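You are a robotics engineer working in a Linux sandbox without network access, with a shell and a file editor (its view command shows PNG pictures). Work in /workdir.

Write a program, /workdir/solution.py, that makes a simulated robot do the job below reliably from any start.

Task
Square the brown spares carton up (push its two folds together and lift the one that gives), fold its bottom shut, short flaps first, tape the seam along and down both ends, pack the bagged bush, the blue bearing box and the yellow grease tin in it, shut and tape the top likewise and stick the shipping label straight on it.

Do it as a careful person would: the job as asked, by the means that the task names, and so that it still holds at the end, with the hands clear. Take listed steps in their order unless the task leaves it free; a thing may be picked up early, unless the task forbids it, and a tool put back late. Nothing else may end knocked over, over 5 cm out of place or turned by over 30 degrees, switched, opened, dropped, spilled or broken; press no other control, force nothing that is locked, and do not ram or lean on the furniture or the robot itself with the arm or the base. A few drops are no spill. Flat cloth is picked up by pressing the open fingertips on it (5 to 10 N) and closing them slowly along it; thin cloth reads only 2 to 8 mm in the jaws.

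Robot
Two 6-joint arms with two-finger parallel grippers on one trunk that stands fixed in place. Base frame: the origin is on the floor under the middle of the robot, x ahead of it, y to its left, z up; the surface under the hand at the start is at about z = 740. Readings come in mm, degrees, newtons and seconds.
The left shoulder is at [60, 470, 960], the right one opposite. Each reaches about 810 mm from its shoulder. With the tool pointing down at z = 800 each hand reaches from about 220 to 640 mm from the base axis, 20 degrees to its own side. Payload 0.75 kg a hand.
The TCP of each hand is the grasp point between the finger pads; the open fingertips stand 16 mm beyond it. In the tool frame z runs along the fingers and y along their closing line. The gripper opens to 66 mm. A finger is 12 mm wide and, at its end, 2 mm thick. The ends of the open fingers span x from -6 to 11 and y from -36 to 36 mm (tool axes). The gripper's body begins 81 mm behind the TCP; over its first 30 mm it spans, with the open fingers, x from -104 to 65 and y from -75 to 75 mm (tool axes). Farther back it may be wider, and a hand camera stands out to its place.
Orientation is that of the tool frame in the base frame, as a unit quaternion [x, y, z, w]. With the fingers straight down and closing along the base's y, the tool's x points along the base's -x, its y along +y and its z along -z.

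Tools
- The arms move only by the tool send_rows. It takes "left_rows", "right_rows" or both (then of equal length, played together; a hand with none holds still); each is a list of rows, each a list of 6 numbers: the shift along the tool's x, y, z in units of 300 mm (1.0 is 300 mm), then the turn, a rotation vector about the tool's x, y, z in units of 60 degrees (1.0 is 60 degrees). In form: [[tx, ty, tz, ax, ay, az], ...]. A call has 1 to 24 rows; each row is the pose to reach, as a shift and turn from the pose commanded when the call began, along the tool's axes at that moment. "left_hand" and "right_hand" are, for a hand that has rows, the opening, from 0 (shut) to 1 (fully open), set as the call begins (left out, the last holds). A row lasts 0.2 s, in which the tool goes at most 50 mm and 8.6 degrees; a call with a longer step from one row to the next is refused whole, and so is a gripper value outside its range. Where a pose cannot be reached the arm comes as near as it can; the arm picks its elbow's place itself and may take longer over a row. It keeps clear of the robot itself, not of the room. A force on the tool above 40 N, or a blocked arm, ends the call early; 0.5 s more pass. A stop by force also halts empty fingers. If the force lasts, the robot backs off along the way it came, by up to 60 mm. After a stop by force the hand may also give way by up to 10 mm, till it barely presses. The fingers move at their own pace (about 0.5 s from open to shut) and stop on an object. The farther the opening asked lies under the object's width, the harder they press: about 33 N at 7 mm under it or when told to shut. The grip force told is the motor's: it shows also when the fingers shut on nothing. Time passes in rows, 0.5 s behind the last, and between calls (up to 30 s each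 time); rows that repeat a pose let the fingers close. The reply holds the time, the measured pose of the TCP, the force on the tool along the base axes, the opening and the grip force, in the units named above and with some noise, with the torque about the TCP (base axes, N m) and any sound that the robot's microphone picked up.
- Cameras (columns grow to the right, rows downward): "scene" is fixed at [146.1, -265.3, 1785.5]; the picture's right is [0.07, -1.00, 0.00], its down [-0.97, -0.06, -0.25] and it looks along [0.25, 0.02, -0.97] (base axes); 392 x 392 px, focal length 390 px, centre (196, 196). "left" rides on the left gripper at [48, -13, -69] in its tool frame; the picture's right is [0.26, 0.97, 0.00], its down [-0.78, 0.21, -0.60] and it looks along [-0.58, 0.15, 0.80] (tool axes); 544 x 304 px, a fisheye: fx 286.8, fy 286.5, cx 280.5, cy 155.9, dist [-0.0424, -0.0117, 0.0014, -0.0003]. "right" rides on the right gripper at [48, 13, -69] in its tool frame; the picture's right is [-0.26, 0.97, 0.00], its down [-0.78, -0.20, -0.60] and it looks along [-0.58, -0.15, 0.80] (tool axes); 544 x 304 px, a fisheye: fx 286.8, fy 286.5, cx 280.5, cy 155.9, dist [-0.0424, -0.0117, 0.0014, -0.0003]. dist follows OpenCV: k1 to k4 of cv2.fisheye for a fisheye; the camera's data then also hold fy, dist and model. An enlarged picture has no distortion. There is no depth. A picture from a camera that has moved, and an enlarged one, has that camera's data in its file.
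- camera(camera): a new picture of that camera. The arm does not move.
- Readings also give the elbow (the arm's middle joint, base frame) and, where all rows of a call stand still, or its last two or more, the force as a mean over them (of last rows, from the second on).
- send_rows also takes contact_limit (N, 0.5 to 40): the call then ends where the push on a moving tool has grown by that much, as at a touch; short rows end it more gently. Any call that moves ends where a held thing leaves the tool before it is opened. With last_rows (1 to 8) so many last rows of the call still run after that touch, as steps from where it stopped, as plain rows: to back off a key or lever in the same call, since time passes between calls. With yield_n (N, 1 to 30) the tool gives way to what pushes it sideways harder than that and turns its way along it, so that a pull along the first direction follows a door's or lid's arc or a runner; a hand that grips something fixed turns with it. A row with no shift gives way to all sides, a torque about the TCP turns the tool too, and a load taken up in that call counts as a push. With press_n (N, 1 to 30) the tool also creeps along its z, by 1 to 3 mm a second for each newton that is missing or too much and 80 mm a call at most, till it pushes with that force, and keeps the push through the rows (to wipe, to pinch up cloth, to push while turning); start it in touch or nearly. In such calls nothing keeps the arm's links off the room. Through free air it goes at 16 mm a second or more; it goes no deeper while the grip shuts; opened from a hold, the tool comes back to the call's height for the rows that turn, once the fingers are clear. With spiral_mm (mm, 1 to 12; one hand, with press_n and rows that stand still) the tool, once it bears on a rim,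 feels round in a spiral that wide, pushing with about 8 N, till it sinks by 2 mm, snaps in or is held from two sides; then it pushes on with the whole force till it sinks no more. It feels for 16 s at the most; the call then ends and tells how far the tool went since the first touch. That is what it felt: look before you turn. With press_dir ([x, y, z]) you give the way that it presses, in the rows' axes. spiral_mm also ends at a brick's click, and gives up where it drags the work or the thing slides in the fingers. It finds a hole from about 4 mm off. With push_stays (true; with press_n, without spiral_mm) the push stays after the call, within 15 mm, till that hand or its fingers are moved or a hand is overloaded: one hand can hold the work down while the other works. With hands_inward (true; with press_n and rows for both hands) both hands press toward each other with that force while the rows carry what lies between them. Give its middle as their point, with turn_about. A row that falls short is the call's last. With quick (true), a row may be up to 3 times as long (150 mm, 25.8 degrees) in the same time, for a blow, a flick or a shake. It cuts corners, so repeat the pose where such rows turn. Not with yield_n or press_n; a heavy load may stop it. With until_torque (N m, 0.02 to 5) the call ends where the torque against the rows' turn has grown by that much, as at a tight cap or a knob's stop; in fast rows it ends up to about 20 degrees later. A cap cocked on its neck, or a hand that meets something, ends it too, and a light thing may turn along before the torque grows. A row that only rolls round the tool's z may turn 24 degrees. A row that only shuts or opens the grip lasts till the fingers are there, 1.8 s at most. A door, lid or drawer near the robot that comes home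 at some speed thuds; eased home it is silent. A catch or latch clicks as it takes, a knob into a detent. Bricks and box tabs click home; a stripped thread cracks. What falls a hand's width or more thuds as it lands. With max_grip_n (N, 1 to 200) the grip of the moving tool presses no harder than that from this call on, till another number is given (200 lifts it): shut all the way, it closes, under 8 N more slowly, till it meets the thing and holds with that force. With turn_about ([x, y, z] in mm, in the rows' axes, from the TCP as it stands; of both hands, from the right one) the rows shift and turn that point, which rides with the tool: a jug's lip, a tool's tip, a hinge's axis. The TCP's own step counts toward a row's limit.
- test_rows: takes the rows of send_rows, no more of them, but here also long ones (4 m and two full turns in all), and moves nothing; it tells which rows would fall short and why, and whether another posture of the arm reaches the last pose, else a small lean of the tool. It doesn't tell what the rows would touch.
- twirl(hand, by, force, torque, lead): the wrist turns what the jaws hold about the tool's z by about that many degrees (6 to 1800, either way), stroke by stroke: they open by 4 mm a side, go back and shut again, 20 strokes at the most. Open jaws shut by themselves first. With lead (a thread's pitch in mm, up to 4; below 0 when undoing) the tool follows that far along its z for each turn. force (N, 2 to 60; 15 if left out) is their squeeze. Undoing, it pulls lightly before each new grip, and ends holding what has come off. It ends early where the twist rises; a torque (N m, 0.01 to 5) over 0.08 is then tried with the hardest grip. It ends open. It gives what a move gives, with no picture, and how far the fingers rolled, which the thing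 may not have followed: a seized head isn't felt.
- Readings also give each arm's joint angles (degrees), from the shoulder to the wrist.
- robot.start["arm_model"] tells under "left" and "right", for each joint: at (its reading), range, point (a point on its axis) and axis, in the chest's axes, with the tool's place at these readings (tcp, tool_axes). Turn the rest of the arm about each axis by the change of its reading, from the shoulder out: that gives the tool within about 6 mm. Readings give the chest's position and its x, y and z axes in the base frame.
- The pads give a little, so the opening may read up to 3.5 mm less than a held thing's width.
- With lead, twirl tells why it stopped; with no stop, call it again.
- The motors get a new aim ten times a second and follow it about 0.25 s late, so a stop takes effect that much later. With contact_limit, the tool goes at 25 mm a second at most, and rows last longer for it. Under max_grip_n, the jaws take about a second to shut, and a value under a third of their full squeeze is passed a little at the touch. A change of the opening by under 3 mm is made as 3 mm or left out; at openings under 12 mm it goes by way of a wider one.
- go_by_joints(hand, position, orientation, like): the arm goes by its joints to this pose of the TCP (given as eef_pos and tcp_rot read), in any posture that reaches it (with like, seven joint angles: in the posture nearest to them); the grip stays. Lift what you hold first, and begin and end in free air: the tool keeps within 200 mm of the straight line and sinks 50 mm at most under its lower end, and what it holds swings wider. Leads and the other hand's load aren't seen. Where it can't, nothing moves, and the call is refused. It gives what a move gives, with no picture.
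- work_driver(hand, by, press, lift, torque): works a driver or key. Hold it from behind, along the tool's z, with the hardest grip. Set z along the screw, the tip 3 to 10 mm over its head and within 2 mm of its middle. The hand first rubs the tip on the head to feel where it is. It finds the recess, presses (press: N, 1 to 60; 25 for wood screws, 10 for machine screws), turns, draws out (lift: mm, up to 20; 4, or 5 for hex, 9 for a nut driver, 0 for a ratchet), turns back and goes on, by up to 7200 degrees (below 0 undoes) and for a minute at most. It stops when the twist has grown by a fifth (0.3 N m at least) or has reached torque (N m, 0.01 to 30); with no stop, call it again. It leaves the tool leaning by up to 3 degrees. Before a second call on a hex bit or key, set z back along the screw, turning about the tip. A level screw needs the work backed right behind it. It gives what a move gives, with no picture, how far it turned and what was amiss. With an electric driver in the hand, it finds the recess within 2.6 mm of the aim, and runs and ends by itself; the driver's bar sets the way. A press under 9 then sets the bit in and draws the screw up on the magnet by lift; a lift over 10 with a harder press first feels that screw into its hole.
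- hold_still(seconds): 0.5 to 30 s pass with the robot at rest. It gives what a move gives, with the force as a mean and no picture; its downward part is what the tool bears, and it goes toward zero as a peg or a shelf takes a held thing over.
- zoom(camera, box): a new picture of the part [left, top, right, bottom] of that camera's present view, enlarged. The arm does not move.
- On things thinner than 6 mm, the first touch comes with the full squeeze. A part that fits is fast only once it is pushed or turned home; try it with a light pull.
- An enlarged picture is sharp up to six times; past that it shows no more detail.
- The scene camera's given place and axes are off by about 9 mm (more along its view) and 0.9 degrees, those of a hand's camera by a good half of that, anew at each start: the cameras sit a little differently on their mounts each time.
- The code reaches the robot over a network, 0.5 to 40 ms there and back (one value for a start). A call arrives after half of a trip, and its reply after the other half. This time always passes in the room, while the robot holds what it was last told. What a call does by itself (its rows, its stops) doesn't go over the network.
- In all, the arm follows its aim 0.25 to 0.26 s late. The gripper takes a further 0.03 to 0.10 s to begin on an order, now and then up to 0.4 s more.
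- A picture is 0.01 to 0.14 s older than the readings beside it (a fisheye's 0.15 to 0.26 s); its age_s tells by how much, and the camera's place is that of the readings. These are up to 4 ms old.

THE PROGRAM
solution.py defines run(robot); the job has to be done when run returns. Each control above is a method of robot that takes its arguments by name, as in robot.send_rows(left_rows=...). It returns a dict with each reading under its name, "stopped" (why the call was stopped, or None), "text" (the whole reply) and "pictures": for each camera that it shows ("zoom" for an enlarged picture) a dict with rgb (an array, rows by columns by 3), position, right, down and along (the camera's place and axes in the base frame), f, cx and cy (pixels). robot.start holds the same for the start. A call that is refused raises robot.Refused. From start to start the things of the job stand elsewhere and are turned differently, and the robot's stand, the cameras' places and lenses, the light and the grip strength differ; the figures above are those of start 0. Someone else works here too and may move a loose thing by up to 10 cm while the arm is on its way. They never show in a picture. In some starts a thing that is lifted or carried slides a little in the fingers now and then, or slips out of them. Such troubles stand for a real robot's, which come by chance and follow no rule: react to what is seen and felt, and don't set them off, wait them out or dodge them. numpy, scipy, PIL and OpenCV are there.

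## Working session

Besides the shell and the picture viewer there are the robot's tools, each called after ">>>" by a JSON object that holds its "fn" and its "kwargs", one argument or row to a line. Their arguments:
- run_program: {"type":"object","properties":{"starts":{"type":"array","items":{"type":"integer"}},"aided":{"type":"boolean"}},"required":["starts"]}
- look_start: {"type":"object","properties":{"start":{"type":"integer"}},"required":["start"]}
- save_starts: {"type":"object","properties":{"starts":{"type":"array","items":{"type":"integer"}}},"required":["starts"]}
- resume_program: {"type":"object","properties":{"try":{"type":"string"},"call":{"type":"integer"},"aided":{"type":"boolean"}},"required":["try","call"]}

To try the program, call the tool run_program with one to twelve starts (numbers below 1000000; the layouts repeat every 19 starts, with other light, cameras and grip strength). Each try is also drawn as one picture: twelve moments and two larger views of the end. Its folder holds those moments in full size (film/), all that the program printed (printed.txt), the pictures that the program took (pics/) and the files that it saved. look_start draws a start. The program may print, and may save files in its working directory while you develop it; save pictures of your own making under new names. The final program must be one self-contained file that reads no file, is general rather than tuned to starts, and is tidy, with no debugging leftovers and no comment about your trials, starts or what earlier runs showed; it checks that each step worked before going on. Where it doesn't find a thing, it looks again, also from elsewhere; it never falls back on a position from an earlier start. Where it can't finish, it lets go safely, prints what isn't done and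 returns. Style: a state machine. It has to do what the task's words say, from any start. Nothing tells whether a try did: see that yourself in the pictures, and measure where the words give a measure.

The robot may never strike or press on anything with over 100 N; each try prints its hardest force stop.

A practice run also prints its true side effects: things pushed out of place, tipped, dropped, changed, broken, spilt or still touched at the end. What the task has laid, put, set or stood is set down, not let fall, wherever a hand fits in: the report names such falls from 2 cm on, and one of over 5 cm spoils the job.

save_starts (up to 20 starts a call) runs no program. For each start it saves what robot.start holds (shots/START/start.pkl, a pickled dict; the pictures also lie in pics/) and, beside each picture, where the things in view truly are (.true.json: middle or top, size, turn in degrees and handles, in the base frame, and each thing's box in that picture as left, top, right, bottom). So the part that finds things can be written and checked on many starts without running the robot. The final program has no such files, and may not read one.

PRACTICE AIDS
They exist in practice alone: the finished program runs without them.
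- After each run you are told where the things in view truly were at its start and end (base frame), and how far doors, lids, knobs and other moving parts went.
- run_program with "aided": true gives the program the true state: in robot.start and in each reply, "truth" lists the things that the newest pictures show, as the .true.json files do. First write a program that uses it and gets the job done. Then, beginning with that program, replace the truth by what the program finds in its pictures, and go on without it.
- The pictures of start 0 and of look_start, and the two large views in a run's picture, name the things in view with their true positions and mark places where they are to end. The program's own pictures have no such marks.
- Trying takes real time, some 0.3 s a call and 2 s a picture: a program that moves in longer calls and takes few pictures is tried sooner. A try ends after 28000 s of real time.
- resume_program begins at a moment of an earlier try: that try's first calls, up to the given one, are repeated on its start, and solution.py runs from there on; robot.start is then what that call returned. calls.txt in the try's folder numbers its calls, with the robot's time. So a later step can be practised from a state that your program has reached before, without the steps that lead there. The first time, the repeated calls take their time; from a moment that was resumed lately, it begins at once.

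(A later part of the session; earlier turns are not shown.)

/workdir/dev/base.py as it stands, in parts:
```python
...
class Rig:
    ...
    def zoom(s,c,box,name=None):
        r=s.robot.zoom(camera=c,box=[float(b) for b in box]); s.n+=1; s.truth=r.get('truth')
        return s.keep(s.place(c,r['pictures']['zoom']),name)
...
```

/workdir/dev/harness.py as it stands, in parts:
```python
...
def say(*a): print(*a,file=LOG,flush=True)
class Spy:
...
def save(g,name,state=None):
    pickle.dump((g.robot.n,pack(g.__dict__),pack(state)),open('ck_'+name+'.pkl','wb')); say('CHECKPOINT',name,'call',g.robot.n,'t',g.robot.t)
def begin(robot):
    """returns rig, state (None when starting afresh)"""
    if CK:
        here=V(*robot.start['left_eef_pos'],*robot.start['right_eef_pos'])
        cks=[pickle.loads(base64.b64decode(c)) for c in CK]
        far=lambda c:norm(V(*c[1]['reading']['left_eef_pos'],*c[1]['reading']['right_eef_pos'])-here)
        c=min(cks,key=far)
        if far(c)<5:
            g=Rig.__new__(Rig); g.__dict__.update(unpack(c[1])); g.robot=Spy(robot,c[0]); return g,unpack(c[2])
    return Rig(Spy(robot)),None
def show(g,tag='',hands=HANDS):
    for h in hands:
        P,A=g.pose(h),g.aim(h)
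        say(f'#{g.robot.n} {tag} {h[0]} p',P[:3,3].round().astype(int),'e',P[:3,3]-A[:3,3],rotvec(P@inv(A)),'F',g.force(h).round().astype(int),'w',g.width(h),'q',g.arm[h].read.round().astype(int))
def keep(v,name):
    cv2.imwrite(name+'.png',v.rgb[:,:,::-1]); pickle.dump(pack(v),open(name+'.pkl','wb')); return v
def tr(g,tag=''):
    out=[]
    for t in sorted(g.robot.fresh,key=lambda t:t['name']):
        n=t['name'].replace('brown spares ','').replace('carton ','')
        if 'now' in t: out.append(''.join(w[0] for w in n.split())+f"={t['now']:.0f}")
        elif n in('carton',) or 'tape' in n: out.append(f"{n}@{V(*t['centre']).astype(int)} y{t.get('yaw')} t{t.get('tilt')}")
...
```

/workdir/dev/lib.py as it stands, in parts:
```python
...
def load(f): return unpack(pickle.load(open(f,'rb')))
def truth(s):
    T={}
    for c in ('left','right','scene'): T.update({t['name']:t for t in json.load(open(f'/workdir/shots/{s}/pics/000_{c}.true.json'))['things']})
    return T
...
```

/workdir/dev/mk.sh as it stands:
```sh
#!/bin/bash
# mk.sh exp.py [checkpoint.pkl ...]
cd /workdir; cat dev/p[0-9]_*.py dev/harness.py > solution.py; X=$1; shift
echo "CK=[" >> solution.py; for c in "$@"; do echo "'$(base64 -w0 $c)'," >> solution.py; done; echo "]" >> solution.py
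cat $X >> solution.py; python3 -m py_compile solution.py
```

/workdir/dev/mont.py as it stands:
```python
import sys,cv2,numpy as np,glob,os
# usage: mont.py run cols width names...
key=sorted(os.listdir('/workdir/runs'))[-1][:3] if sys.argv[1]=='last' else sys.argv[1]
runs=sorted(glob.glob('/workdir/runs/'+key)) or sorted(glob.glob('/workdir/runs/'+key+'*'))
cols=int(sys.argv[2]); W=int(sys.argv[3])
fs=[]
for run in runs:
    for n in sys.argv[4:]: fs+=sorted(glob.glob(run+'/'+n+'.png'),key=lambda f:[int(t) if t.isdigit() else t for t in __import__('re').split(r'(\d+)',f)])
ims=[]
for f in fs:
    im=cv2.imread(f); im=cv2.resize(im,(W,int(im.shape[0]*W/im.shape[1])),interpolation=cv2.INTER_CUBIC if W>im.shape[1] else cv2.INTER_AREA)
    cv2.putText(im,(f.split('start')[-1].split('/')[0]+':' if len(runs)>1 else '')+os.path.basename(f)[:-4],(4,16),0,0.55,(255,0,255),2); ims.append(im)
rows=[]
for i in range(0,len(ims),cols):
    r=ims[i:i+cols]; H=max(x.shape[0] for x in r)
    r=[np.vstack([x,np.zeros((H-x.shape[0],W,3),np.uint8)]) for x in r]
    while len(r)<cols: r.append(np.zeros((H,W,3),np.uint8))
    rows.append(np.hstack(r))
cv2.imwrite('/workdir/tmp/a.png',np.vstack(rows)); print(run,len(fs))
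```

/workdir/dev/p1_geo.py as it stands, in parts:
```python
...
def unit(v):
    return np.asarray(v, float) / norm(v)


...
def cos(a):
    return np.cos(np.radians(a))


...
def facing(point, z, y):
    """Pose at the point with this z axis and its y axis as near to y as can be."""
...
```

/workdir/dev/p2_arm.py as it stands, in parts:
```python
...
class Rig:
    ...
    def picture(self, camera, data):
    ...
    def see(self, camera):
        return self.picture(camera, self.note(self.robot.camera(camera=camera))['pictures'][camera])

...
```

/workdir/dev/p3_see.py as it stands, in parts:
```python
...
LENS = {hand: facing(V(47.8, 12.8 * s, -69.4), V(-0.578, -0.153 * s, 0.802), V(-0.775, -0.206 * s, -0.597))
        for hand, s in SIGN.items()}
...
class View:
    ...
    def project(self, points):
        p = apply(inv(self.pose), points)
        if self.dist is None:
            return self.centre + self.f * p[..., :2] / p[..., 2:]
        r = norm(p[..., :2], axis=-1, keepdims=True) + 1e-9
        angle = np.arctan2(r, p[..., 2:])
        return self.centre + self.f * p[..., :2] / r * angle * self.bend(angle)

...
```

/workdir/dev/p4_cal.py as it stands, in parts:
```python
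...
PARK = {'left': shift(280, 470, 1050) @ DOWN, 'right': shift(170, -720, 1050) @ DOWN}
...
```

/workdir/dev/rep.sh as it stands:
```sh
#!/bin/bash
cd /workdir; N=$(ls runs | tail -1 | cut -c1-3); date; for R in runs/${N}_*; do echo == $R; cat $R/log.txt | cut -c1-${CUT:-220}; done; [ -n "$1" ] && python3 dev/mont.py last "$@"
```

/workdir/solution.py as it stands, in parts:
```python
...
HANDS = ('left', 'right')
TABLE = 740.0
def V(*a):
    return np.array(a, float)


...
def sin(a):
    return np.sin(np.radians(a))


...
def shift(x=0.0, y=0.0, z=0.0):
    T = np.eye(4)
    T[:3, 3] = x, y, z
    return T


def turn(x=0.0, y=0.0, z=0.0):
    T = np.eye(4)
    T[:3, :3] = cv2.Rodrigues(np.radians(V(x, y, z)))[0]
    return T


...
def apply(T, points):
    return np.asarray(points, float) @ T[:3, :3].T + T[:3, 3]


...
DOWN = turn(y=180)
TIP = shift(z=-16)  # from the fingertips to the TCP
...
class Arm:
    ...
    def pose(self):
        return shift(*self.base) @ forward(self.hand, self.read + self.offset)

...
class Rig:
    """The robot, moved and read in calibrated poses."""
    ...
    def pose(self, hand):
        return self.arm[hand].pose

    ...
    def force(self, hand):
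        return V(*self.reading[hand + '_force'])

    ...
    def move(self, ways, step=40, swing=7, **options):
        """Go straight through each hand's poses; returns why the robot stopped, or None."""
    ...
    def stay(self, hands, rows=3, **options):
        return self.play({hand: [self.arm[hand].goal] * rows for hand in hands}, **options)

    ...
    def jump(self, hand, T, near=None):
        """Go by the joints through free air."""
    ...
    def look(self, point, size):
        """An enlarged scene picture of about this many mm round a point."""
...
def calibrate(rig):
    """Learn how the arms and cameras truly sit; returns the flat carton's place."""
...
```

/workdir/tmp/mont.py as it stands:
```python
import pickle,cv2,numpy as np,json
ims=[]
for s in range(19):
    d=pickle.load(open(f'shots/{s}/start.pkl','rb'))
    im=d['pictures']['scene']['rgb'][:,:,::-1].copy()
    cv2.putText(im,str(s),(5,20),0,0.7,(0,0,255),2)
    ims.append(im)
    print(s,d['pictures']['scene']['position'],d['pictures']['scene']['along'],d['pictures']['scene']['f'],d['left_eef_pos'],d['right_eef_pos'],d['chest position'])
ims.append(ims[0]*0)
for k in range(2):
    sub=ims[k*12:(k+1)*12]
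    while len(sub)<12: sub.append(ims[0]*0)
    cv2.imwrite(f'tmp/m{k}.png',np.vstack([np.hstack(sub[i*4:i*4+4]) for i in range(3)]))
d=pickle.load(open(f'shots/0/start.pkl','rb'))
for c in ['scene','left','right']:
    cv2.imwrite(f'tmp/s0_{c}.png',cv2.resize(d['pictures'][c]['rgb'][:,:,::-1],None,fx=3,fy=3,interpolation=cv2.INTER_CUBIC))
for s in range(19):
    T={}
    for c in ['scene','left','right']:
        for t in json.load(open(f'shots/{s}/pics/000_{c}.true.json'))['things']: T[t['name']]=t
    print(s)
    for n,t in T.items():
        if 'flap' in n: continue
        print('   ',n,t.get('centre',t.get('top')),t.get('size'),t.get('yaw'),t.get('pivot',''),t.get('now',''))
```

```bash
cd /workdir; dev/rep.sh
```

```text
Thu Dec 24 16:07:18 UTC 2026
== runs/010_start15
  STOP #55 stopped in row 7 (left hand): the force on the tool changed by as much as was asked; the commanded pose now lies on the row's line, as far along as the tool got
  STOP #56 stopped in row 8 (right hand): the force on the tool changed by as much as was asked; the commanded pose now lies on the row's line, as far along as the tool go
VAR 22 0 14 touch 0.5099696027303078 0.747928310039736
  squeezed [-8.4 98.3 16.2] [   3.9 -271.1   11.9] [-0.6  0.4 -0.2] [-1.5 -1.1  0.9]
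  lifted [-8.4 98.3 16.2] [   2.6 -267.5   39.8] [0.6 1.  0.3] [-0.2 -0.2 -2.4] ((2.0, [317.0, 11.0, 749.0]), (178.0, [321.0, -194.0, 752.0]))
  after ((2.0, [316.0, 15.0, 749.0]), (178.0, [321.0, -190.0, 752.0]))
  STOP #66 stopped in row 7 (left hand): the force on the tool changed by as much as was asked; the commanded pose now lies on the row's line, as far along as the tool got
  STOP #67 stopped in row 8 (right hand): the force on the tool changed by as much as was asked; the commanded pose now lies on the row's line, as far along as the tool go
VAR 28 0 14 touch 8.033612534304263 0.6968275070610979
  squeezed [-9.  99.2 25.2] [   2.4 -271.9   11.1] [-0.7  2.6  0.1] [-0.4 -0.7  1.4]
  lifted [-8.9 98.5 25.7] [   2.5 -269.5   37.7] [-1.9  0.7  0.3] [ 0.1  0.1 -2.7] ((2.0, [317.0, 15.0, 749.0]), (178.0, [321.0, -190.0, 752.0]))
  after ((2.0, [317.0, 15.0, 749.0]), (178.0, [321.0, -190.0, 752.0]))
  STOP #77 stopped in row 7 (left hand): the force on the tool changed by as much as was asked; the commanded pose now lies on the row's line, as far along as the tool got
  STOP #78 stopped in row 7 (right hand): the force on the tool changed by as much as was asked; the commanded pose now lies on the row's line, as far along as the tool go
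VAR 22 0 22 touch 8.136795504607752 0.9989075670744327
  squeezed [-14.8  86.1  29.7] [   4.  -262.1   13.5] [-0.9  1.4  0.8] [ 0.2 -0.3 -0.5]
  lifted [-14.3  85.   30.5] [   3.8 -258.7   41.1] [0.  1.1 0.1] [ 0.1  0.6 -2.7] ((2.0, [318.0, 19.0, 749.0]), (178.0, [320.0, -186.0, 752.0]))
  after ((2.0, [318.0, 19.0, 749.0]), (178.0, [320.0, -186.0, 752.0]))
  STOP #88 stopped in row 6 (left hand): the force on the tool changed by as much as was asked; the commanded pose now lies on the row's line, as far along as the tool got
  STOP #89 stopped in row 7 (right hand): the force on the tool changed by as much as was asked; the commanded pose now lies on the row's line, as far along as the tool go
VAR 35 0 22 touch 8.460556105608187 1.056086711683184
  squeezed [-17.7  90.9  29. ] [   4.8 -261.9   12.4] [-0.6  1.2  0.2] [-2.4 -1.5 -0.4]
  lifted [-18.   90.7  29.2] [   4.1 -257.8   41.4] [-0.5  0.7  0.6] [ 0.5 -0.4 -2.6] ((2.0, [317.0, 21.0, 749.0]), (178.0, [321.0, -184.0, 752.0]))
  after ((2.0, [317.0, 21.0, 749.0]), (178.0, [321.0, -184.0, 752.0]))
  STOP #99 stopped in row 7 (left hand): the force on the tool changed by as much as was asked; the commanded pose now lies on the row's line, as far along as the tool got
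  STOP #100 stopped in row 5 (right hand): the force on the tool changed by as much as was asked; the commanded pose now lies on the row's line, as far along as the tool go
VAR 22 30 22 touch 8.362355418829333 6.486146368026643
  squeezed [-18.8  88.5  25.9] [  -3.4 -268.1   25.1] [-0.5  1.6 -0.3] [-0.5 -0.7 -1.5]
  lifted [-18.3  87.5  27.3] [  -5.6 -266.7   51.6] [ 0.   1.2 -0.5] [-0.4  0.3 -2.3] ((2.0, [317.0, 20.0, 749.0]), (178.0, [321.0, -185.0, 752.0]))
  after ((2.0, [317.0, 20.0, 749.0]), (178.0, [321.0, -185.0, 752.0]))
```

```bash
cd /workdir; python3 - <<'E'
s=open('dev/harness.py').read()
s=s.replace('''    return Rig(Spy(robot)),None
''','''    return Rig(Spy(robot)),None
def calibrated(g):
    """calibration, from the cache where this start is known"""
    here=V(*g.robot.start['left_eef_pos'],*g.robot.start['right_eef_pos'])
    for sig,S,arms,sm,place in pickle.loads(base64.b64decode(KNOWN)):
        if norm(sig-here)<1:
            for h in HANDS: g.arm[h].offset,g.arm[h].mount,g.arm[h].base=arms[h]
            g.scene_mount=sm; g.S=S; return place
    g.S=None; place=calibrate(g)
    pickle.dump((here,{h:(a.offset,a.mount,a.base) for h,a in g.arm.items()},g.scene_mount,place),open('cal.pkl','wb'))
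    return place
''')
open('dev/harness.py','w').write(s)
E
cat > dev/cache.py <<'E'
import glob,pickle,base64,numpy as np,os
K={}
for f in sorted(glob.glob('/workdir/runs/009_*/ck_cal.pkl')):
    S=int(f.split('start')[1].split('/')[0]); n,g,st=pickle.load(open(f,'rb')); s0=pickle.load(open(f'/workdir/shots/{S}/start.pkl','rb'))
    K[S]=(np.r_[s0['left_eef_pos'],s0['right_eef_pos']],S,{h:(a[2]['offset'],a[2]['mount'],a[2]['base']) for h,a in g['arm'].items()},g['scene_mount'],st['place'])
for f in sorted(glob.glob('/workdir/runs/*/cal.pkl')):
    S=int(f.split('start')[1].split('/')[0]); sig,a,sm,p=pickle.load(open(f,'rb')); K[S]=(sig,S,a,sm,p)
print("KNOWN='%s'"%base64.b64encode(pickle.dumps(list(K.values()))).decode())
E
sed -i 's|^cat \$X >> solution.py|python3 dev/cache.py >> solution.py; cat $X >> solution.py|' dev/mk.sh
cat > dev/e2.py <<'E'
def phi(g,F):
    g.look(F[:3,3],500); t={t['name']:t for t in g.robot.fresh}
    l=t.get('brown spares carton left wall'); b=t.get('brown spares carton back wall')
    return (l and (l['now'],l['centre']), b and (b['now'],b['centre']))
def main(g,st):
    x,y,yaw=calibrated(g); F=shift(x,y,TABLE)@turn(z=yaw)
    def L(y,z,a): return F@shift(0,y,z)@turn(x=-a)@turn(z=-90)@DOWN@shift(x=2)@TIP
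    def R(y,z,a): return F@shift(0,y,z)@turn(x=a)@turn(z=90)@DOWN@shift(x=2)@TIP
    def corner(h): return apply(inv(F)@g.pose(h),V(-2,0,16))
    def st(tag,*a): say('  ',tag,corner('left'),corner('right'),g.force('left').round(),g.force('right').round(),*a)
    g.jump('left',L(140,150,20)); g.jump('right',R(-310,150,0))
    g.move({'left':L(130,30,22),'right':R(-302,30,0)},grip={'left':36,'right':36})
    yA=120
    for aL,aR in {15:((22,0),(35,0)),7:((28,0),(28,30)),None:((25,0),)}[g.S]:
        g.move({'left':L(yA+8,10*sin(aL)+10,aL),'right':R(yA-424,10,aR)})
        g.move({'left':L(yA+8,10*sin(aL)-3,aL),'right':R(yA-424,10*sin(aR)+3,aR)},step=4); zl=corner('left')[2]; zr=10*sin(aR)+3
        say('VAR',aL,aR); st('down')
        g.move({'left':L(yA+8,zl-1,aL),'right':R(yA-396,zr,aR)},step=4,push={'left':V(0,0,-6)}); st('contact')
        yA=corner('left')[1]; yC=corner('right')[1]
        g.move({'left':[L(yA,zl-1,aL)]*4,'right':R(yC,zr,aR)},push={'left':V(0,-8,-6),'right':V(0,8,0)}); st('8N')
        g.move({'left':L(yA,zl-1,aL),'right':R(yC+1,zr+28,aR)},step=4); st('lifted',phi(g,F))
        for Fq in (13,18,23,28):
            g.stay(HANDS,3,push={'left':V(0,-Fq,-6),'right':V(0,Fq,0)}); p=phi(g,F); st(Fq,p)
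            if p[0] and p[0][0]>4: break
        yA=corner('left')[1]; yC=corner('right')[1]
        g.move({'left':[L(yA,zl-1,aL)]*4,'right':R(yC,zr+28,aR)},push={'left':V(0,-5,-6),'right':V(0,5,0)})
        g.move({'right':R(yC,zr+1,aR)},step=6)
        g.move({'left':L(yA+8,zl+3,aL),'right':R(yA-424,zr+3,aR)},push={'left':V(0,0,0),'right':V(0,0,0)},step=6)
        st('after',phi(g,F))
E
dev/mk.sh dev/e2.py
```

```text
(no output)
```

>>> {"fn": "run_program", "kwargs": {
  "starts": [15,7,13],
  "aided": true
}}

```text
start 15: the program ran to its end; ended at 38 s after 35 calls; force stops 0; side effects: none; picture: runs/011_start15/film.png
truly, at the start (base frame, mm): brown spares carton middle [320.0, -45.0, 742.0], turned -90.0 degrees; bagged bush middle [311.0, 337.0, 760.0], turned 94.0 degrees; brown spares carton inside top [275.0, -45.0, 828.0], turned -90.0 degrees; blue bearing box middle [373.0, 262.0, 751.0], turned -104.0 degrees; yellow grease tin middle [337.0, 143.0, 755.0], turned -172.0 degrees; shipping label middle [450.0, 180.0, 815.0], turned -90.0 degrees; label feeder middle [476.0, 180.0, 777.0], turned -90.0 degrees; brown spares carton left wall middle [320.0, -10.0, 749.0], turned to 2.0 degrees (shut 90.0, open 0.0); brown spares carton left bottom flap middle [230.0, -10.0, 749.0], turned to 0.0 degrees (shut 90.0, open 0.0); brown spares carton front bottom flap middle [226.0, -45.0, 742.0], turned to 0.0 degrees (shut 90.0, open 0.0); brown spares carton left top flap middle [410.0, -10.0, 749.0], turned to 0.0 degrees (shut 90.0, open 0.0); brown spares carton front top flap middle [414.0, -45.0, 742.0], turned to 0.0 degrees (shut 90.0, open 0.0); brown spares carton back wall middle [320.0, -215.0, 752.0],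 turned to 178.0 degrees (shut 90.0, open 0.0); brown spares carton back bottom flap middle [226.0, -215.0, 752.0], turned to 0.0 degrees (shut 90.0, open 0.0); brown spares carton back top flap middle [414.0, -215.0, 752.0], turned to 0.0 degrees (shut 90.0, open 0.0)
truly, at the end (base frame, mm): brown spares carton middle [332.0, 6.0, 742.0], turned -92.0 degrees; bagged bush middle [311.0, 337.0, 760.0], turned 94.0 degrees; brown spares carton inside top [288.0, 7.0, 828.0], turned -92.0 degrees; blue bearing box middle [373.0, 262.0, 751.0], turned -104.0 degrees; yellow grease tin middle [266.0, 195.0, 755.0], turned -176.0 degrees; shipping label middle [450.0, 180.0, 815.0], turned -90.0 degrees; brown spares carton left wall middle [333.0, 41.0, 749.0], turned to 2.0 degrees (shut 90.0, open 0.0); brown spares carton left bottom flap middle [244.0, 43.0, 749.0], turned to 0.1 degrees (shut 90.0, open 0.0); red tape gun middle [349.0, -466.0, 769.0], turned 10.0 degrees; brown spares carton left top flap middle [423.0, 38.0, 749.0], turned to 0.1 degrees (shut 90.0, open 0.0); brown spares carton front bottom flap middle [239.0, 8.0, 742.0], turned to 0.1 degrees (shut 90.0, open 0.0); brown spares carton front top flap middle [426.0, 3.0, 742.0], turned to 0.0 degrees (shut 90.0, open 0.0); brown spares carton right wall middle [327.0, -200.0, 745.0], turned to 2.0 degrees (shut 90.0, open 0.0); label feeder middle [476.0, 180.0, 777.0], turned -90.0 degrees; brown spares carton right top flap middle [417.0, -202.0, 745.0], turned to -0.0 degrees (shut 90.0, open 0.0); brown spares carton back wall middle [328.0, -164.0, 752.0], turned to 178.0 degrees (shut 90.0, open 0.0)
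truly, parts that move: brown spares carton left wall turns from 90 (shut) to 0 (open) degrees: 2 at the start, 2 to 12.6 on the way, 2 at the end; brown spares carton left bottom flap turns from 90 (shut) to 0 (open) degrees: 0 at the start, 0 to 0.1 on the way, 0.1 at the end; brown spares carton front bottom flap turns from 90 (shut) to 0 (open) degrees: 0 at the start, 0 to 0.3 on the way, 0.1 at the end; brown spares carton left top flap turns from 90 (shut) to 0 (open) degrees: 0 at the start, 0 to 0.1 on the way, 0.1 at the end; brown spares carton front top flap turns from 90 (shut) to 0 (open) degrees: 0 at the start, -0.1 to 0 on the way, 0 at the end; brown spares carton back wall turns from 90 (shut) to 0 (open) degrees: 178 at the start, 167.4 to 178 on the way, 178 at the end; brown spares carton back bottom flap turns from 90 (shut) to 0 (open) degrees: 0 at the start, 0 to 0.2 on the way, 0.2 at the end; brown spares carton back top flap turns from 90 (shut) to 0 (open) degrees: 0 at the start, 0 to 0.2 on the way, 0.2 at the end

start 7: the program ran to its end; ended at 37 s after 33 calls; force stops 0; side effects: none; picture: runs/011_start7/film.png
truly, at the start (base frame, mm): brown spares carton middle [420.0, -145.0, 742.0], turned -90.0 degrees; bagged bush middle [479.0, 24.0, 760.0], turned 2.0 degrees; brown spares carton inside top [375.0, -145.0, 828.0], turned -90.0 degrees; blue bearing box middle [333.0, 129.0, 751.0], turned 61.0 degrees; yellow grease tin middle [444.0, 146.0, 755.0], turned 51.0 degrees; shipping label middle [550.0, 80.0, 815.0], turned -90.0 degrees; brown spares carton back bottom flap middle [326.0, -315.0, 752.0], turned to 0.0 degrees (shut 90.0, open 0.0); brown spares carton front bottom flap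 middle [326.0, -145.0, 742.0], turned to 0.0 degrees (shut 90.0, open 0.0); brown spares carton back wall middle [420.0, -315.0, 752.0], turned to 178.0 degrees (shut 90.0, open 0.0); brown spares carton left bottom flap middle [330.0, -110.0, 749.0], turned to 0.0 degrees (shut 90.0, open 0.0); brown spares carton left wall middle [420.0, -110.0, 749.0], turned to 2.0 degrees (shut 90.0, open 0.0); brown spares carton back top flap middle [514.0, -315.0, 752.0], turned to 0.0 degrees (shut 90.0, open 0.0); brown spares carton front top flap middle [514.0, -145.0, 742.0], turned to 0.0 degrees (shut 90.0, open 0.0); brown spares carton left top flap middle [510.0, -110.0, 749.0], turned to 0.0 degrees (shut 90.0, open 0.0); label feeder middle [576.0, 80.0, 777.0], turned -90.0 degrees; red tape gun middle [449.0, -566.0, 769.0], turned 10.0 degrees
truly, at the end (base frame, mm): brown spares carton middle [424.0, -123.0, 742.0], turned -90.0 degrees; bagged bush middle [483.0, 24.0, 760.0], turned 1.0 degrees; brown spares carton inside top [380.0, -123.0, 828.0], turned -90.0 degrees; blue bearing box middle [333.0, 129.0, 751.0], turned 61.0 degrees; yellow grease tin middle [444.0, 146.0, 755.0], turned 51.0 degrees; shipping label middle [550.0, 80.0, 815.0], turned -90.0 degrees; brown spares carton left wall middle [424.0, -88.0, 749.0], turned to 2.0 degrees (shut 90.0, open 0.0); brown spares carton right wall middle [424.0, -328.0, 745.0], turned to 2.0 degrees (shut 90.0, open 0.0); red tape gun middle [449.0, -566.0, 769.0], turned 10.0 degrees; brown spares carton left bottom flap middle [335.0, -88.0, 749.0], turned to 0.0 degrees (shut 90.0, open 0.0); brown spares carton left top flap middle [514.0, -88.0, 749.0], turned to 0.0 degrees (shut 90.0, open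 0.0); brown spares carton right bottom flap middle [334.0, -328.0, 745.0], turned to -0.0 degrees (shut 90.0, open 0.0); brown spares carton right top flap middle [513.0, -328.0, 745.0], turned to 0.1 degrees (shut 90.0, open 0.0); brown spares carton back wall middle [424.0, -293.0, 752.0], turned to 178.0 degrees (shut 90.0, open 0.0); brown spares carton front bottom flap middle [331.0, -123.0, 742.0], turned to 0.0 degrees (shut 90.0, open 0.0); brown spares carton front top flap middle [518.0, -123.0, 742.0], turned to 0.1 degrees (shut 90.0, open 0.0)
truly, parts that move: brown spares carton back bottom flap turns from 90 (shut) to 0 (open) degrees: 0 at the start, 0 to 0 on the way, 0 at the end; brown spares carton front bottom flap turns from 90 (shut) to 0 (open) degrees: 0 at the start, 0 to 0 on the way, 0 at the end; brown spares carton back wall turns from 90 (shut) to 0 (open) degrees: 178 at the start, 167.1 to 178 on the way, 178 at the end; brown spares carton left bottom flap turns from 90 (shut) to 0 (open) degrees: 0 at the start, 0 to 0 on the way, 0 at the end; brown spares carton left wall turns from 90 (shut) to 0 (open) degrees: 2 at the start, 2 to 12.9 on the way, 2 at the end; brown spares carton back top flap turns from 90 (shut) to 0 (open) degrees: 0 at the start, 0 to 0 on the way, 0 at the end; brown spares carton front top flap turns from 90 (shut) to 0 (open) degrees: 0 at the start, 0 to 0.1 on the way, 0.1 at the end; brown spares carton left top flap turns from 90 (shut) to 0 (open) degrees: 0 at the start, 0 to 0 on the way, 0 at the end

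start 13: the program ran to its end; ended at 77 s after 66 calls; force stops 0; side effects: none; picture: runs/011_start13/film.png
truly, at the start (base frame, mm): brown spares carton middle [370.0, -145.0, 742.0], turned -90.0 degrees; bagged bush middle [369.0, 117.0, 760.0], turned 138.0 degrees; brown spares carton inside top [325.0, -145.0, 828.0], turned -90.0 degrees; blue bearing box middle [284.0, 238.0, 751.0], turned -159.0 degrees; yellow grease tin middle [261.0, 49.0, 755.0], turned -103.0 degrees; shipping label middle [500.0, 80.0, 815.0], turned -90.0 degrees; label feeder middle [526.0, 80.0, 777.0], turned -90.0 degrees; brown spares carton left bottom flap middle [280.0, -110.0, 749.0], turned to 0.0 degrees (shut 90.0, open 0.0); brown spares carton left wall middle [370.0, -110.0, 749.0], turned to 2.0 degrees (shut 90.0, open 0.0); brown spares carton front bottom flap middle [276.0, -145.0, 742.0], turned to 0.0 degrees (shut 90.0, open 0.0); brown spares carton left top flap middle [460.0, -110.0, 749.0], turned to 0.0 degrees (shut 90.0, open 0.0); brown spares carton back bottom flap middle [276.0, -315.0, 752.0], turned to 0.0 degrees (shut 90.0, open 0.0); brown spares carton back wall middle [370.0, -315.0, 752.0], turned to 178.0 degrees (shut 90.0, open 0.0); brown spares carton front top flap middle [464.0, -145.0, 742.0], turned to 0.0 degrees (shut 90.0, open 0.0); brown spares carton back top flap middle [464.0, -315.0, 752.0], turned to 0.0 degrees (shut 90.0, open 0.0)
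truly, at the end (base frame, mm): bagged bush middle [369.0, 117.0, 760.0], turned 138.0 degrees; brown spares carton inside top [329.0, -135.0, 828.0], turned -90.0 degrees; blue bearing box middle [284.0, 238.0, 751.0], turned -159.0 degrees; yellow grease tin middle [261.0, 49.0, 755.0], turned -103.0 degrees; shipping label middle [500.0, 80.0, 815.0], turned -90.0 degrees; brown spares carton left wall middle [373.0, -100.0, 749.0], turned to 2.0 degrees (shut 90.0, open 0.0); brown spares carton right wall middle [374.0, -340.0, 745.0], turned to 2.0 degrees (shut 90.0, open 0.0); red tape gun middle [399.0, -566.0, 769.0], turned 10.0 degrees; brown spares carton left bottom flap middle [283.0, -100.0, 749.0], turned to 0.0 degrees (shut 90.0, open 0.0); brown spares carton right bottom flap middle [285.0, -340.0, 745.0], turned to -0.0 degrees (shut 90.0, open 0.0); brown spares carton left top flap middle [463.0, -99.0, 749.0], turned to 0.0 degrees (shut 90.0, open 0.0); brown spares carton back wall middle [374.0, -305.0, 752.0], turned to 178.0 degrees (shut 90.0, open 0.0); brown spares carton right top flap middle [464.0, -339.0, 745.0], turned to -0.0 degrees (shut 90.0, open 0.0); brown spares carton front bottom flap middle [280.0, -135.0, 742.0], turned to 0.3 degrees (shut 90.0, open 0.0); brown spares carton back bottom flap middle [280.0, -305.0, 752.0], turned to 0.0 degrees (shut 90.0, open 0.0); brown spares carton front top flap middle [467.0, -134.0, 742.0], turned to 0.0 degrees (shut 90.0, open 0.0)
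truly, parts that move: brown spares carton left bottom flap turns from 90 (shut) to 0 (open) degrees: 0 at the start, 0 to 0 on the way, 0 at the end; brown spares carton left wall turns from 90 (shut) to 0 (open) degrees: 2 at the start, 2 to 12.7 on the way, 2 at the end; brown spares carton front bottom flap turns from 90 (shut) to 0 (open) degrees: 0 at the start, 0 to 0.3 on the way, 0.3 at the end; brown spares carton left top flap turns from 90 (shut) to 0 (open) degrees: 0 at the start, 0 to 0 on the way, 0 at the end; brown spares carton back bottom flap turns from 90 (shut) to 0 (open) degrees: 0 at the start, 0 to 0 on the way, 0 at the end; brown spares carton back wall turns from 90 (shut) to 0 (open) degrees: 178 at the start, 167.3 to 178 on the way, 178 at the end; brown spares carton front top flap turns from 90 (shut) to 0 (open) degrees: 0 at the start, 0 to 0 on the way, 0 at the end; brown spares carton back top flap turns from 90 (shut) to 0 (open) degrees: 0 at the start, 0 to 0 on the way, 0 at the end
```

```bash
cd /workdir; dev/rep.sh
```

```text
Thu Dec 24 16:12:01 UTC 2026
== runs/011_start13
CAL [ 365.8 -142.     0.1] cost 37 [(7, 2), (7, 2)] [-0.4  0.  -0.   0.5  2.2  0.1  1.4  1.1  0.3 -3.8  5.2  7.3] [-0.  -0.2  0.2  0.9  0.9 -0.6  0.7  0.5 -0.2  1.8  2.3 -1.2]
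VAR 25 0
   down [ -0.5 126.2   4.5] [  -1.8 -304.1    2.6] [0. 0. 3.] [1. 1. 0.]
   contact [  1.8 128.7   4.3] [  -1.8 -284.8    1.2] [-0.  0. 10.] [-3. -5.  2.]
   8N [  2.5 129.1   4.4] [   0.4 -284.3    0.9] [1. 6. 5.] [ 2. -6.  1.]
   lifted [  1.6 128.6   4.4] [  -0.6 -282.9   31.1] [2. 5. 4.] [ 0. -5. -2.] ((2.0, [373.0, -99.0, 756.0]), (178.0, [373.0, -303.0, 773.0]))
   13 [  2.  128.5   4.7] [   0.1 -282.7   32.2] [-1.  9.  3.] [ 0. -7. -1.] ((2.0, [373.0, -99.0, 756.0]), (178.0, [374.0, -303.0, 773.0]))
   18 [  1.4 127.6   3.7] [   1.  -281.4   33. ] [ 2. 15.  4.] [  0. -14.  -0.] ((12.7, [373.0, -98.0, 765.0]), (167.3, [374.0, -301.0, 783.0]))
   after [ -1.4 134.1   7.5] [  -1.4 -297.7    3.1] [ 2. -4. -2.] [ 2. -0. -2.] ((2.0, [373.0, -100.0, 749.0]), (178.0, [374.0, -305.0, 752.0]))
== runs/011_start15
VAR 22 0
   down [  0.3 131.    4.5] [  -3.3 -305.     0.8] [-4.  8. 10.] [-0.  0.  2.]
   contact [ -0.6 131.4   3.9] [  -0.6 -281.4    3. ] [-0.  4.  6.] [-1. -4.  0.]
   8N [  0.  131.4   4.4] [  -0.4 -281.3    2.5] [2. 6. 2.] [ 1. -5.  1.]
   lifted [  0.  131.4   4.4] [   0.9 -279.3   32.8] [2. 5. 0.] [ 0. -6. -3.] ((2.0, [320.0, 4.0, 755.0]), (178.0, [321.0, -200.0, 773.0]))
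   13 [  0.2 131.7   4. ] [   1.1 -279.4   33.1] [ 0. 10.  3.] [ -1. -10.  -1.] ((2.0, [320.0, 4.0, 756.0]), (178.0, [321.0, -200.0, 773.0]))
   18 [  0.2 131.5   4.1] [   1.9 -277.    33.9] [-1. 15.  2.] [  0. -14.  -0.] ((12.5, [320.0, 6.0, 765.0]), (167.5, [322.0, -197.0, 783.0]))
   after [  1.4 137.7   7.4] [  -1.  -292.5    6.3] [ 2. -2. -3.] [ 2.  1. -1.] ((2.0, [320.0, 4.0, 749.0]), (178.0, [321.0, -201.0, 752.0]))
VAR 35 0
   down [  1.8 137.9  10.6] [  -3.  -293.9    1.7] [-11.  10.  20.] [-0.  1.  1.]
   contact [  0.  140.4  10.5] [   0.9 -266.4    2.3] [ 2. -3.  0.] [-2. -2.  1.]
   8N [ -1.1 140.1  10.9] [   0.2 -265.3    2.3] [2. 5. 2.] [-1. -6.  2.]
   lifted [ -0.5 140.2  11.8] [   1.2 -263.7   30.7] [2. 6. 2.] [ 1. -6. -3.] ((2.0, [322.0, 20.0, 754.0]), (178.0, [324.0, -184.0, 772.0]))
   13 [ -1.  141.   11.2] [   2.1 -262.3   32.7] [0. 9. 3.] [ -1. -11.  -2.] ((2.0, [322.0, 21.0, 755.0]), (178.0, [324.0, -183.0, 773.0]))
   18 [ -0.7 140.6  11.5] [   2.7 -261.9   33.5] [-1. 13.  4.] [ -2. -16.  -2.] ((2.0, [322.0, 21.0, 755.0]), (178.0, [324.0, -183.0, 774.0]))
   23 [ -0.1 139.8  12.7] [   2.9 -262.2   33.5] [-0. 17.  4.] [ -0. -20.  -1.] ((2.0, [323.0, 22.0, 755.0]), (178.0, [325.0, -183.0, 774.0]))
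   28 [-30.5 110.2  18.7] [  -2.8 -226.5   40.2] [ 0.  0. -2.] [ 0. -1. -1.] ((2.0, [322.0, 35.0, 749.0]), (178.0, [325.0, -170.0, 752.0]))
   after [ -0.2 118.1  15.2] [  -0.6 -315.5    6.6] [ 1. -3. -2.] [ 1.  1. -2.] ((2.0, [333.0, 41.0, 749.0]), (178.0, [328.0, -164.0, 752.0]))
== runs/011_start7
VAR 28 0
   down [ -1.3 128.2   5.4] [  -1.9 -302.4    2.1] [-3.  3.  5.] [-0. -0.  0.]
   contact [  2.1 130.    5.8] [  -1.3 -282.6    1.4] [-0.  2.  6.] [-3. -4.  0.]
   8N [  1.7 130.2   5. ] [   0.2 -281.9    1.4] [3. 5. 4.] [-1. -8.  2.]
   lifted [  2.  130.    6.1] [  -0.8 -280.9   30. ] [2. 5. 4.] [ 1. -6. -1.] ((2.0, [422.0, -98.0, 755.0]), (178.0, [422.0, -302.0, 772.0]))
   13 [  2.5 129.8   5.8] [  -0.1 -280.8   31.3] [ 0. 10.  7.] [  1. -12.  -1.] ((2.0, [422.0, -98.0, 755.0]), (178.0, [423.0, -302.0, 773.0]))
   18 [  2.7 129.4   6. ] [   0.2 -280.8   31.9] [ 2. 13.  3.] [  2. -14.  -2.] ((2.0, [422.0, -98.0, 755.0]), (178.0, [423.0, -302.0, 773.0]))
   23 [  3.3 129.4   5.7] [   0.6 -278.5   33.2] [ 1. 18.  4.] [  0. -22.   1.] ((12.9, [423.0, -97.0, 765.0]), (167.1, [423.0, -300.0, 784.0]))
   after [ -0.1 137.9   8.1] [  -2.8 -293.5    2.1] [ 3. -4. -2.] [ 3.  1. -2.] ((2.0, [423.0, -97.0, 749.0]), (178.0, [423.0, -302.0, 752.0]))
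VAR 28 30
   down [ -0.5 138.9   5.7] [  -0.3 -294.7    8. ] [-4.  5.  6.] [-1.  2.  1.]
   contact [ -0.5 138.8   5.6] [  -1.4 -270.3    6. ] [-2.  2. 10.] [ 1. -2.  0.]
   8N [  0.1 138.3   5.8] [  -2.3 -270.2    6.4] [1. 5. 6.] [ 2. -8. -0.]
   lifted [  0.3 138.7   5.6] [  -2.2 -268.2   35.8] [2. 6. 5.] [ 2. -6. -2.] ((2.0, [425.0, -89.0, 754.0]), (178.0, [424.0, -294.0, 771.0]))
   13 [  0.4 139.2   5.4] [  -3.1 -268.5   36.6] [ 1. 11.  2.] [  2. -11.  -1.] ((2.5, [425.0, -89.0, 755.0]), (177.5, [424.0, -294.0, 771.0]))
   18 [  0.8 138.7   5.9] [  -4.  -266.5   37. ] [-2. 17.  2.] [  1. -14.  -0.] ((11.6, [425.0, -88.0, 763.0]), (168.5, [424.0, -292.0, 780.0]))
   after [ -0.9 146.9   8. ] [   0.5 -286.7   10.2] [ 3. -3. -2.] [-2.  0.  1.] ((2.0, [424.0, -88.0, 749.0]), (178.0, [424.0, -293.0, 752.0]))
```

```bash
cd /workdir; ls runs/002_start0 runs/003_start7 runs/004_start7 | head -80; python3 dev/mont.py 003_start7 3 520 '*' | tail -1
```

```text
runs/002_start0:
calls.txt
feeder.png
feederl.png
film
film.png
gun.png
gunr.png
items.png
leaf.png
leaf1.png
leaf2.png
leafr.png
pics
printed.txt
solution.py

runs/003_start7:
calls.txt
film
film.png
pics
printed.txt
sc.png
solution.py
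v1.png
v2.png
v3.png
v4.png
v5.png
v6.png
v7.png
z1.png
z2.png
z3.png
z4.png
z5.png
z6.png

runs/004_start7:
c1.png
calls.txt
film
film.png
g1.pkl
g1.png
g2.pkl
g2.png
g3.pkl
g3.png
g4.pkl
g4.png
pics
printed.txt
rg1.png
rg2.png
rg3.png
rg4.png
s0.png
solution.py
/workdir/runs/003_start7 15
```

```bash
cd /workdir; python3 dev/mont.py 003_start7 3 520 'z*' | tail -1; cp tmp/a.png tmp/b.png;  python3 dev/mont.py 002_start0 2 780 'gun' 'leaf' | tail -1
```

```text
/workdir/runs/003_start7 6
/workdir/runs/002_start0 2
```

View /workdir/tmp/b.png

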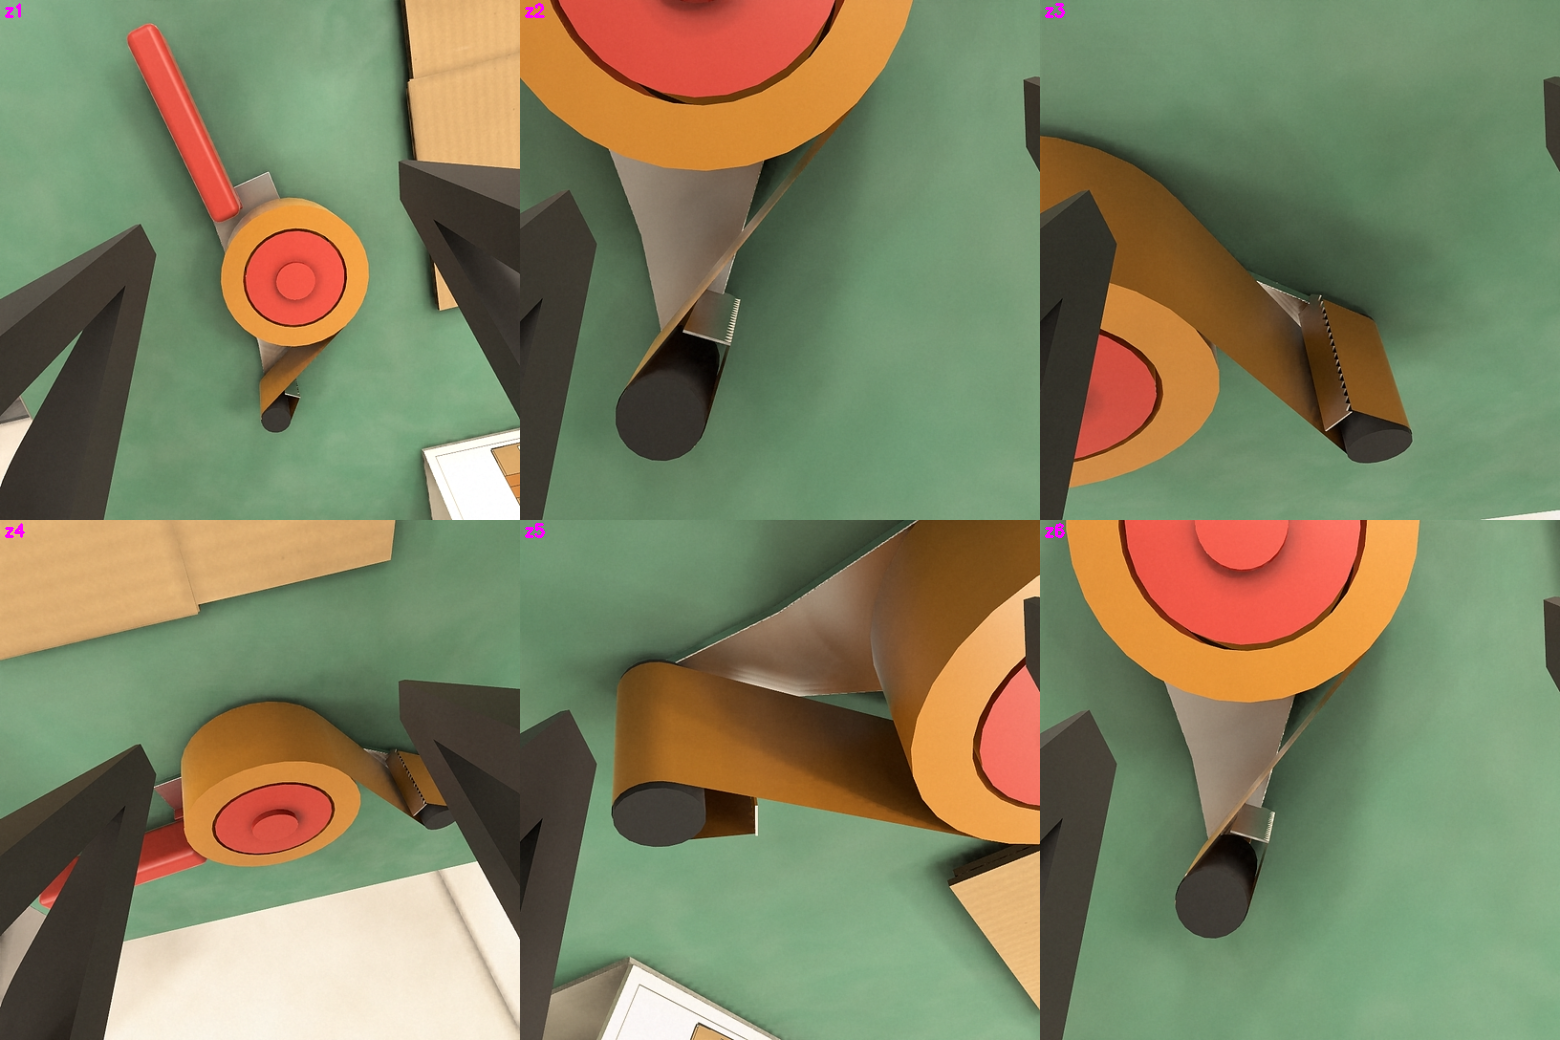

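View /workdir/tmp/a.png

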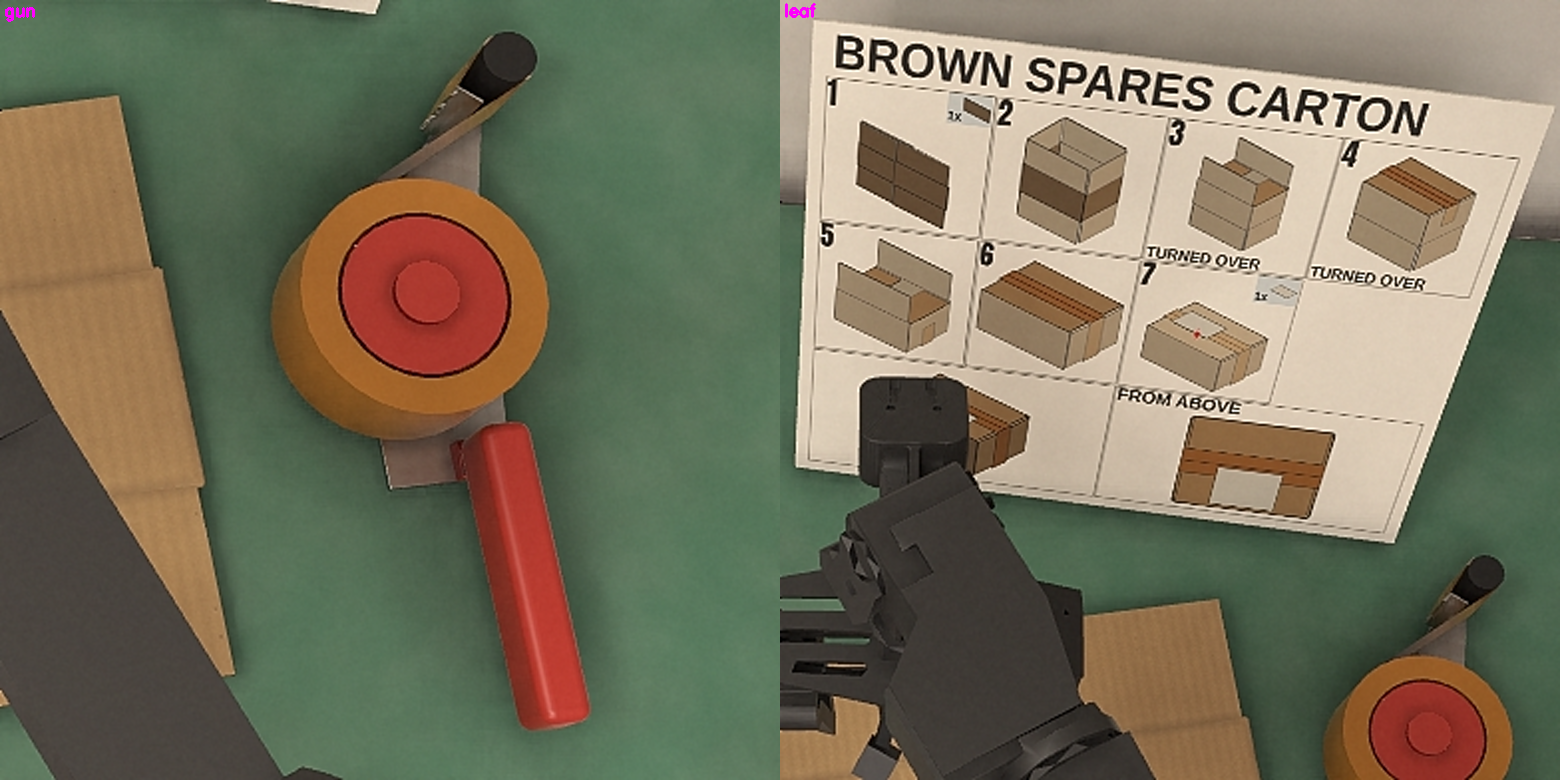

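```bash
cd /workdir; cat >> dev/harness.py <<'E'
def gaze(h,target,direction,dist,y):
    """pose whose camera looks at target along direction"""
    c=LENS[h]; T=facing((0,0,0),direction,y)@inv(facing((0,0,0),c[:3,2],Y))
    T[:3,3]=V(*target)-unit(direction)*dist-T[:3,:3]@c[:3,3]; return T
def zoomat(g,h,point,size):
    v=g.see(h); u=v.project(point); k=min(size/2*v.f[0]/norm(point-v.pose[:3,3]),150)
    u=np.clip(u,k,V(544,304)-k)
    return g.picture(h,g.robot.zoom(camera=h,box=np.r_[u-k,u+k].tolist())['pictures']['zoom'])
E
cat > dev/e3.py <<'E'
def phi(g,F,name=None):
    v=g.look(F[:3,3]+V(0,-40,60),560); t={t['name']:t for t in g.robot.fresh}
    if name: keep(v,name)
    l=t.get('brown spares carton left wall'); b=t.get('brown spares carton back wall')
    return (l and (l['now'],l['centre']), b and (b['now'],b['centre']))
def main(g,st):
    x,y,yaw=calibrated(g); F=shift(x,y,TABLE)@turn(z=yaw)
    if g.S==7:
        for h in HANDS: g.jump(h,PARK[h])
        keep(g.look(V(449,-566,780),380),'gs')
        for i,(t,d,dist) in enumerate((((449,-566,790),(0.3,0,-1),330),((560,-540,790),(0.2,0,-1),200),((380,-590,790),(0.3,0,-1),220),((420,-570,770),(0.45,-0.6,-0.8),300))):
            g.jump('right',gaze('right',t,d,dist,Y)); g.stay(['right'],1); keep(g.see('right'),f'g{i}')
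        say(g.robot.truth['red tape gun']); return
    def L(y,z,a): return F@shift(0,y,z)@turn(x=-a)@turn(z=-90)@DOWN@shift(x=2)@TIP
    def R(y,z,a): return F@shift(0,y,z)@turn(x=a)@turn(z=90)@DOWN@shift(x=2)@TIP
    def corner(h): return apply(inv(F)@g.pose(h),V(-2,0,16))
    def st(tag,*a): say('  ',tag,corner('left'),corner('right'),g.force('left').round(),g.force('right').round(),*a)
    g.jump('left',L(140,150,20)); g.jump('right',R(-310,150,0))
    g.move({'left':L(130,30,22),'right':R(-302,30,0)},grip={'left':36,'right':36})
    yA=120; aL=23; aR=0 if g.S==13 else 20
    g.move({'left':L(yA+5,10*sin(aL)+10,aL),'right':R(yA-424,10,aR)})
    g.move({'left':L(yA+5,10*sin(aL)-2,aL),'right':R(yA-424,10*sin(aR)+2,aR)},step=4); zl=corner('left')[2]; zr=10*sin(aR)+2
    g.move({'left':L(yA+5,zl-1,aL),'right':R(yA-399,zr,aR)},step=4,push={'left':V(0,0,-6)}); st('contact')
    yA=corner('left')[1]; yC=corner('right')[1]
    g.move({'left':[L(yA,zl-1,aL)]*4,'right':R(yC,zr,aR)},push={'left':V(0,-8,-6),'right':V(0,8,0)})
    def arc(p,a,more=0): return R(yC+170*(1-cos(p))-more,zr+170*(sin(p)-sin(2))+more,a)
    g.move({'left':L(yA,zl-1,aL),'right':R(yC+3,zr+60,aR)},step=6); st('lifted')
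    for Fq in (12,15,18,21,24,27):
        g.stay(HANDS,2,push={'left':V(0,-Fq,-6),'right':V(0,Fq,-Fq*0.15)}); st(Fq)
        if corner('left')[1]-corner('right')[1]<yA-yC-11: break
    g.move({'left':[L(yA,zl-1,aL)]*2,'right':arc(25,aR)},push={'left':V(0,-5,-6),'right':V(0,5,-1)}); st('25',phi(g,F,'a25'))
    for p0,p1 in ((25,45),(45,68)):
        g.move({'left':L(yA,zl-1,aL),'right':[arc(p,aR) for p in np.linspace(p0,p1,6)[1:]]},step=15,push={'left':V(0,-4,-6),'right':V(0,4,-1.5)}); st(p1,phi(g,F,f'a{p1}'))
    g.move({'left':L(yA+5,zl+10,aL),'right':arc(68,aR)@shift(x=70)},push={'left':V(0,0,0),'right':V(0,0,0)},step=15); st('released',phi(g,F,'rel'))
    g.move({'left':L(yA+40,230,aL)})
    save(g,'rel',dict(F=F,yA=yA,yC=yC))
    for p1 in (80,95,110):
        def W(p,a=45): return R(yC+170+(-140*cos(p)),140*sin(p)+3,a)
        g.move({'right':[W(45,45)]+[W(p) for p in np.linspace(45,p1,8)[1:]]},step=20); st(p1,phi(g,F,f'b{p1}'))
        g.move({'right':W(50)},step=20); st('rel',phi(g,F))
    save(g,'sq',dict(F=F,yA=yA,yC=yC))
E
dev/mk.sh dev/e3.py
```

```text
(no output)
```

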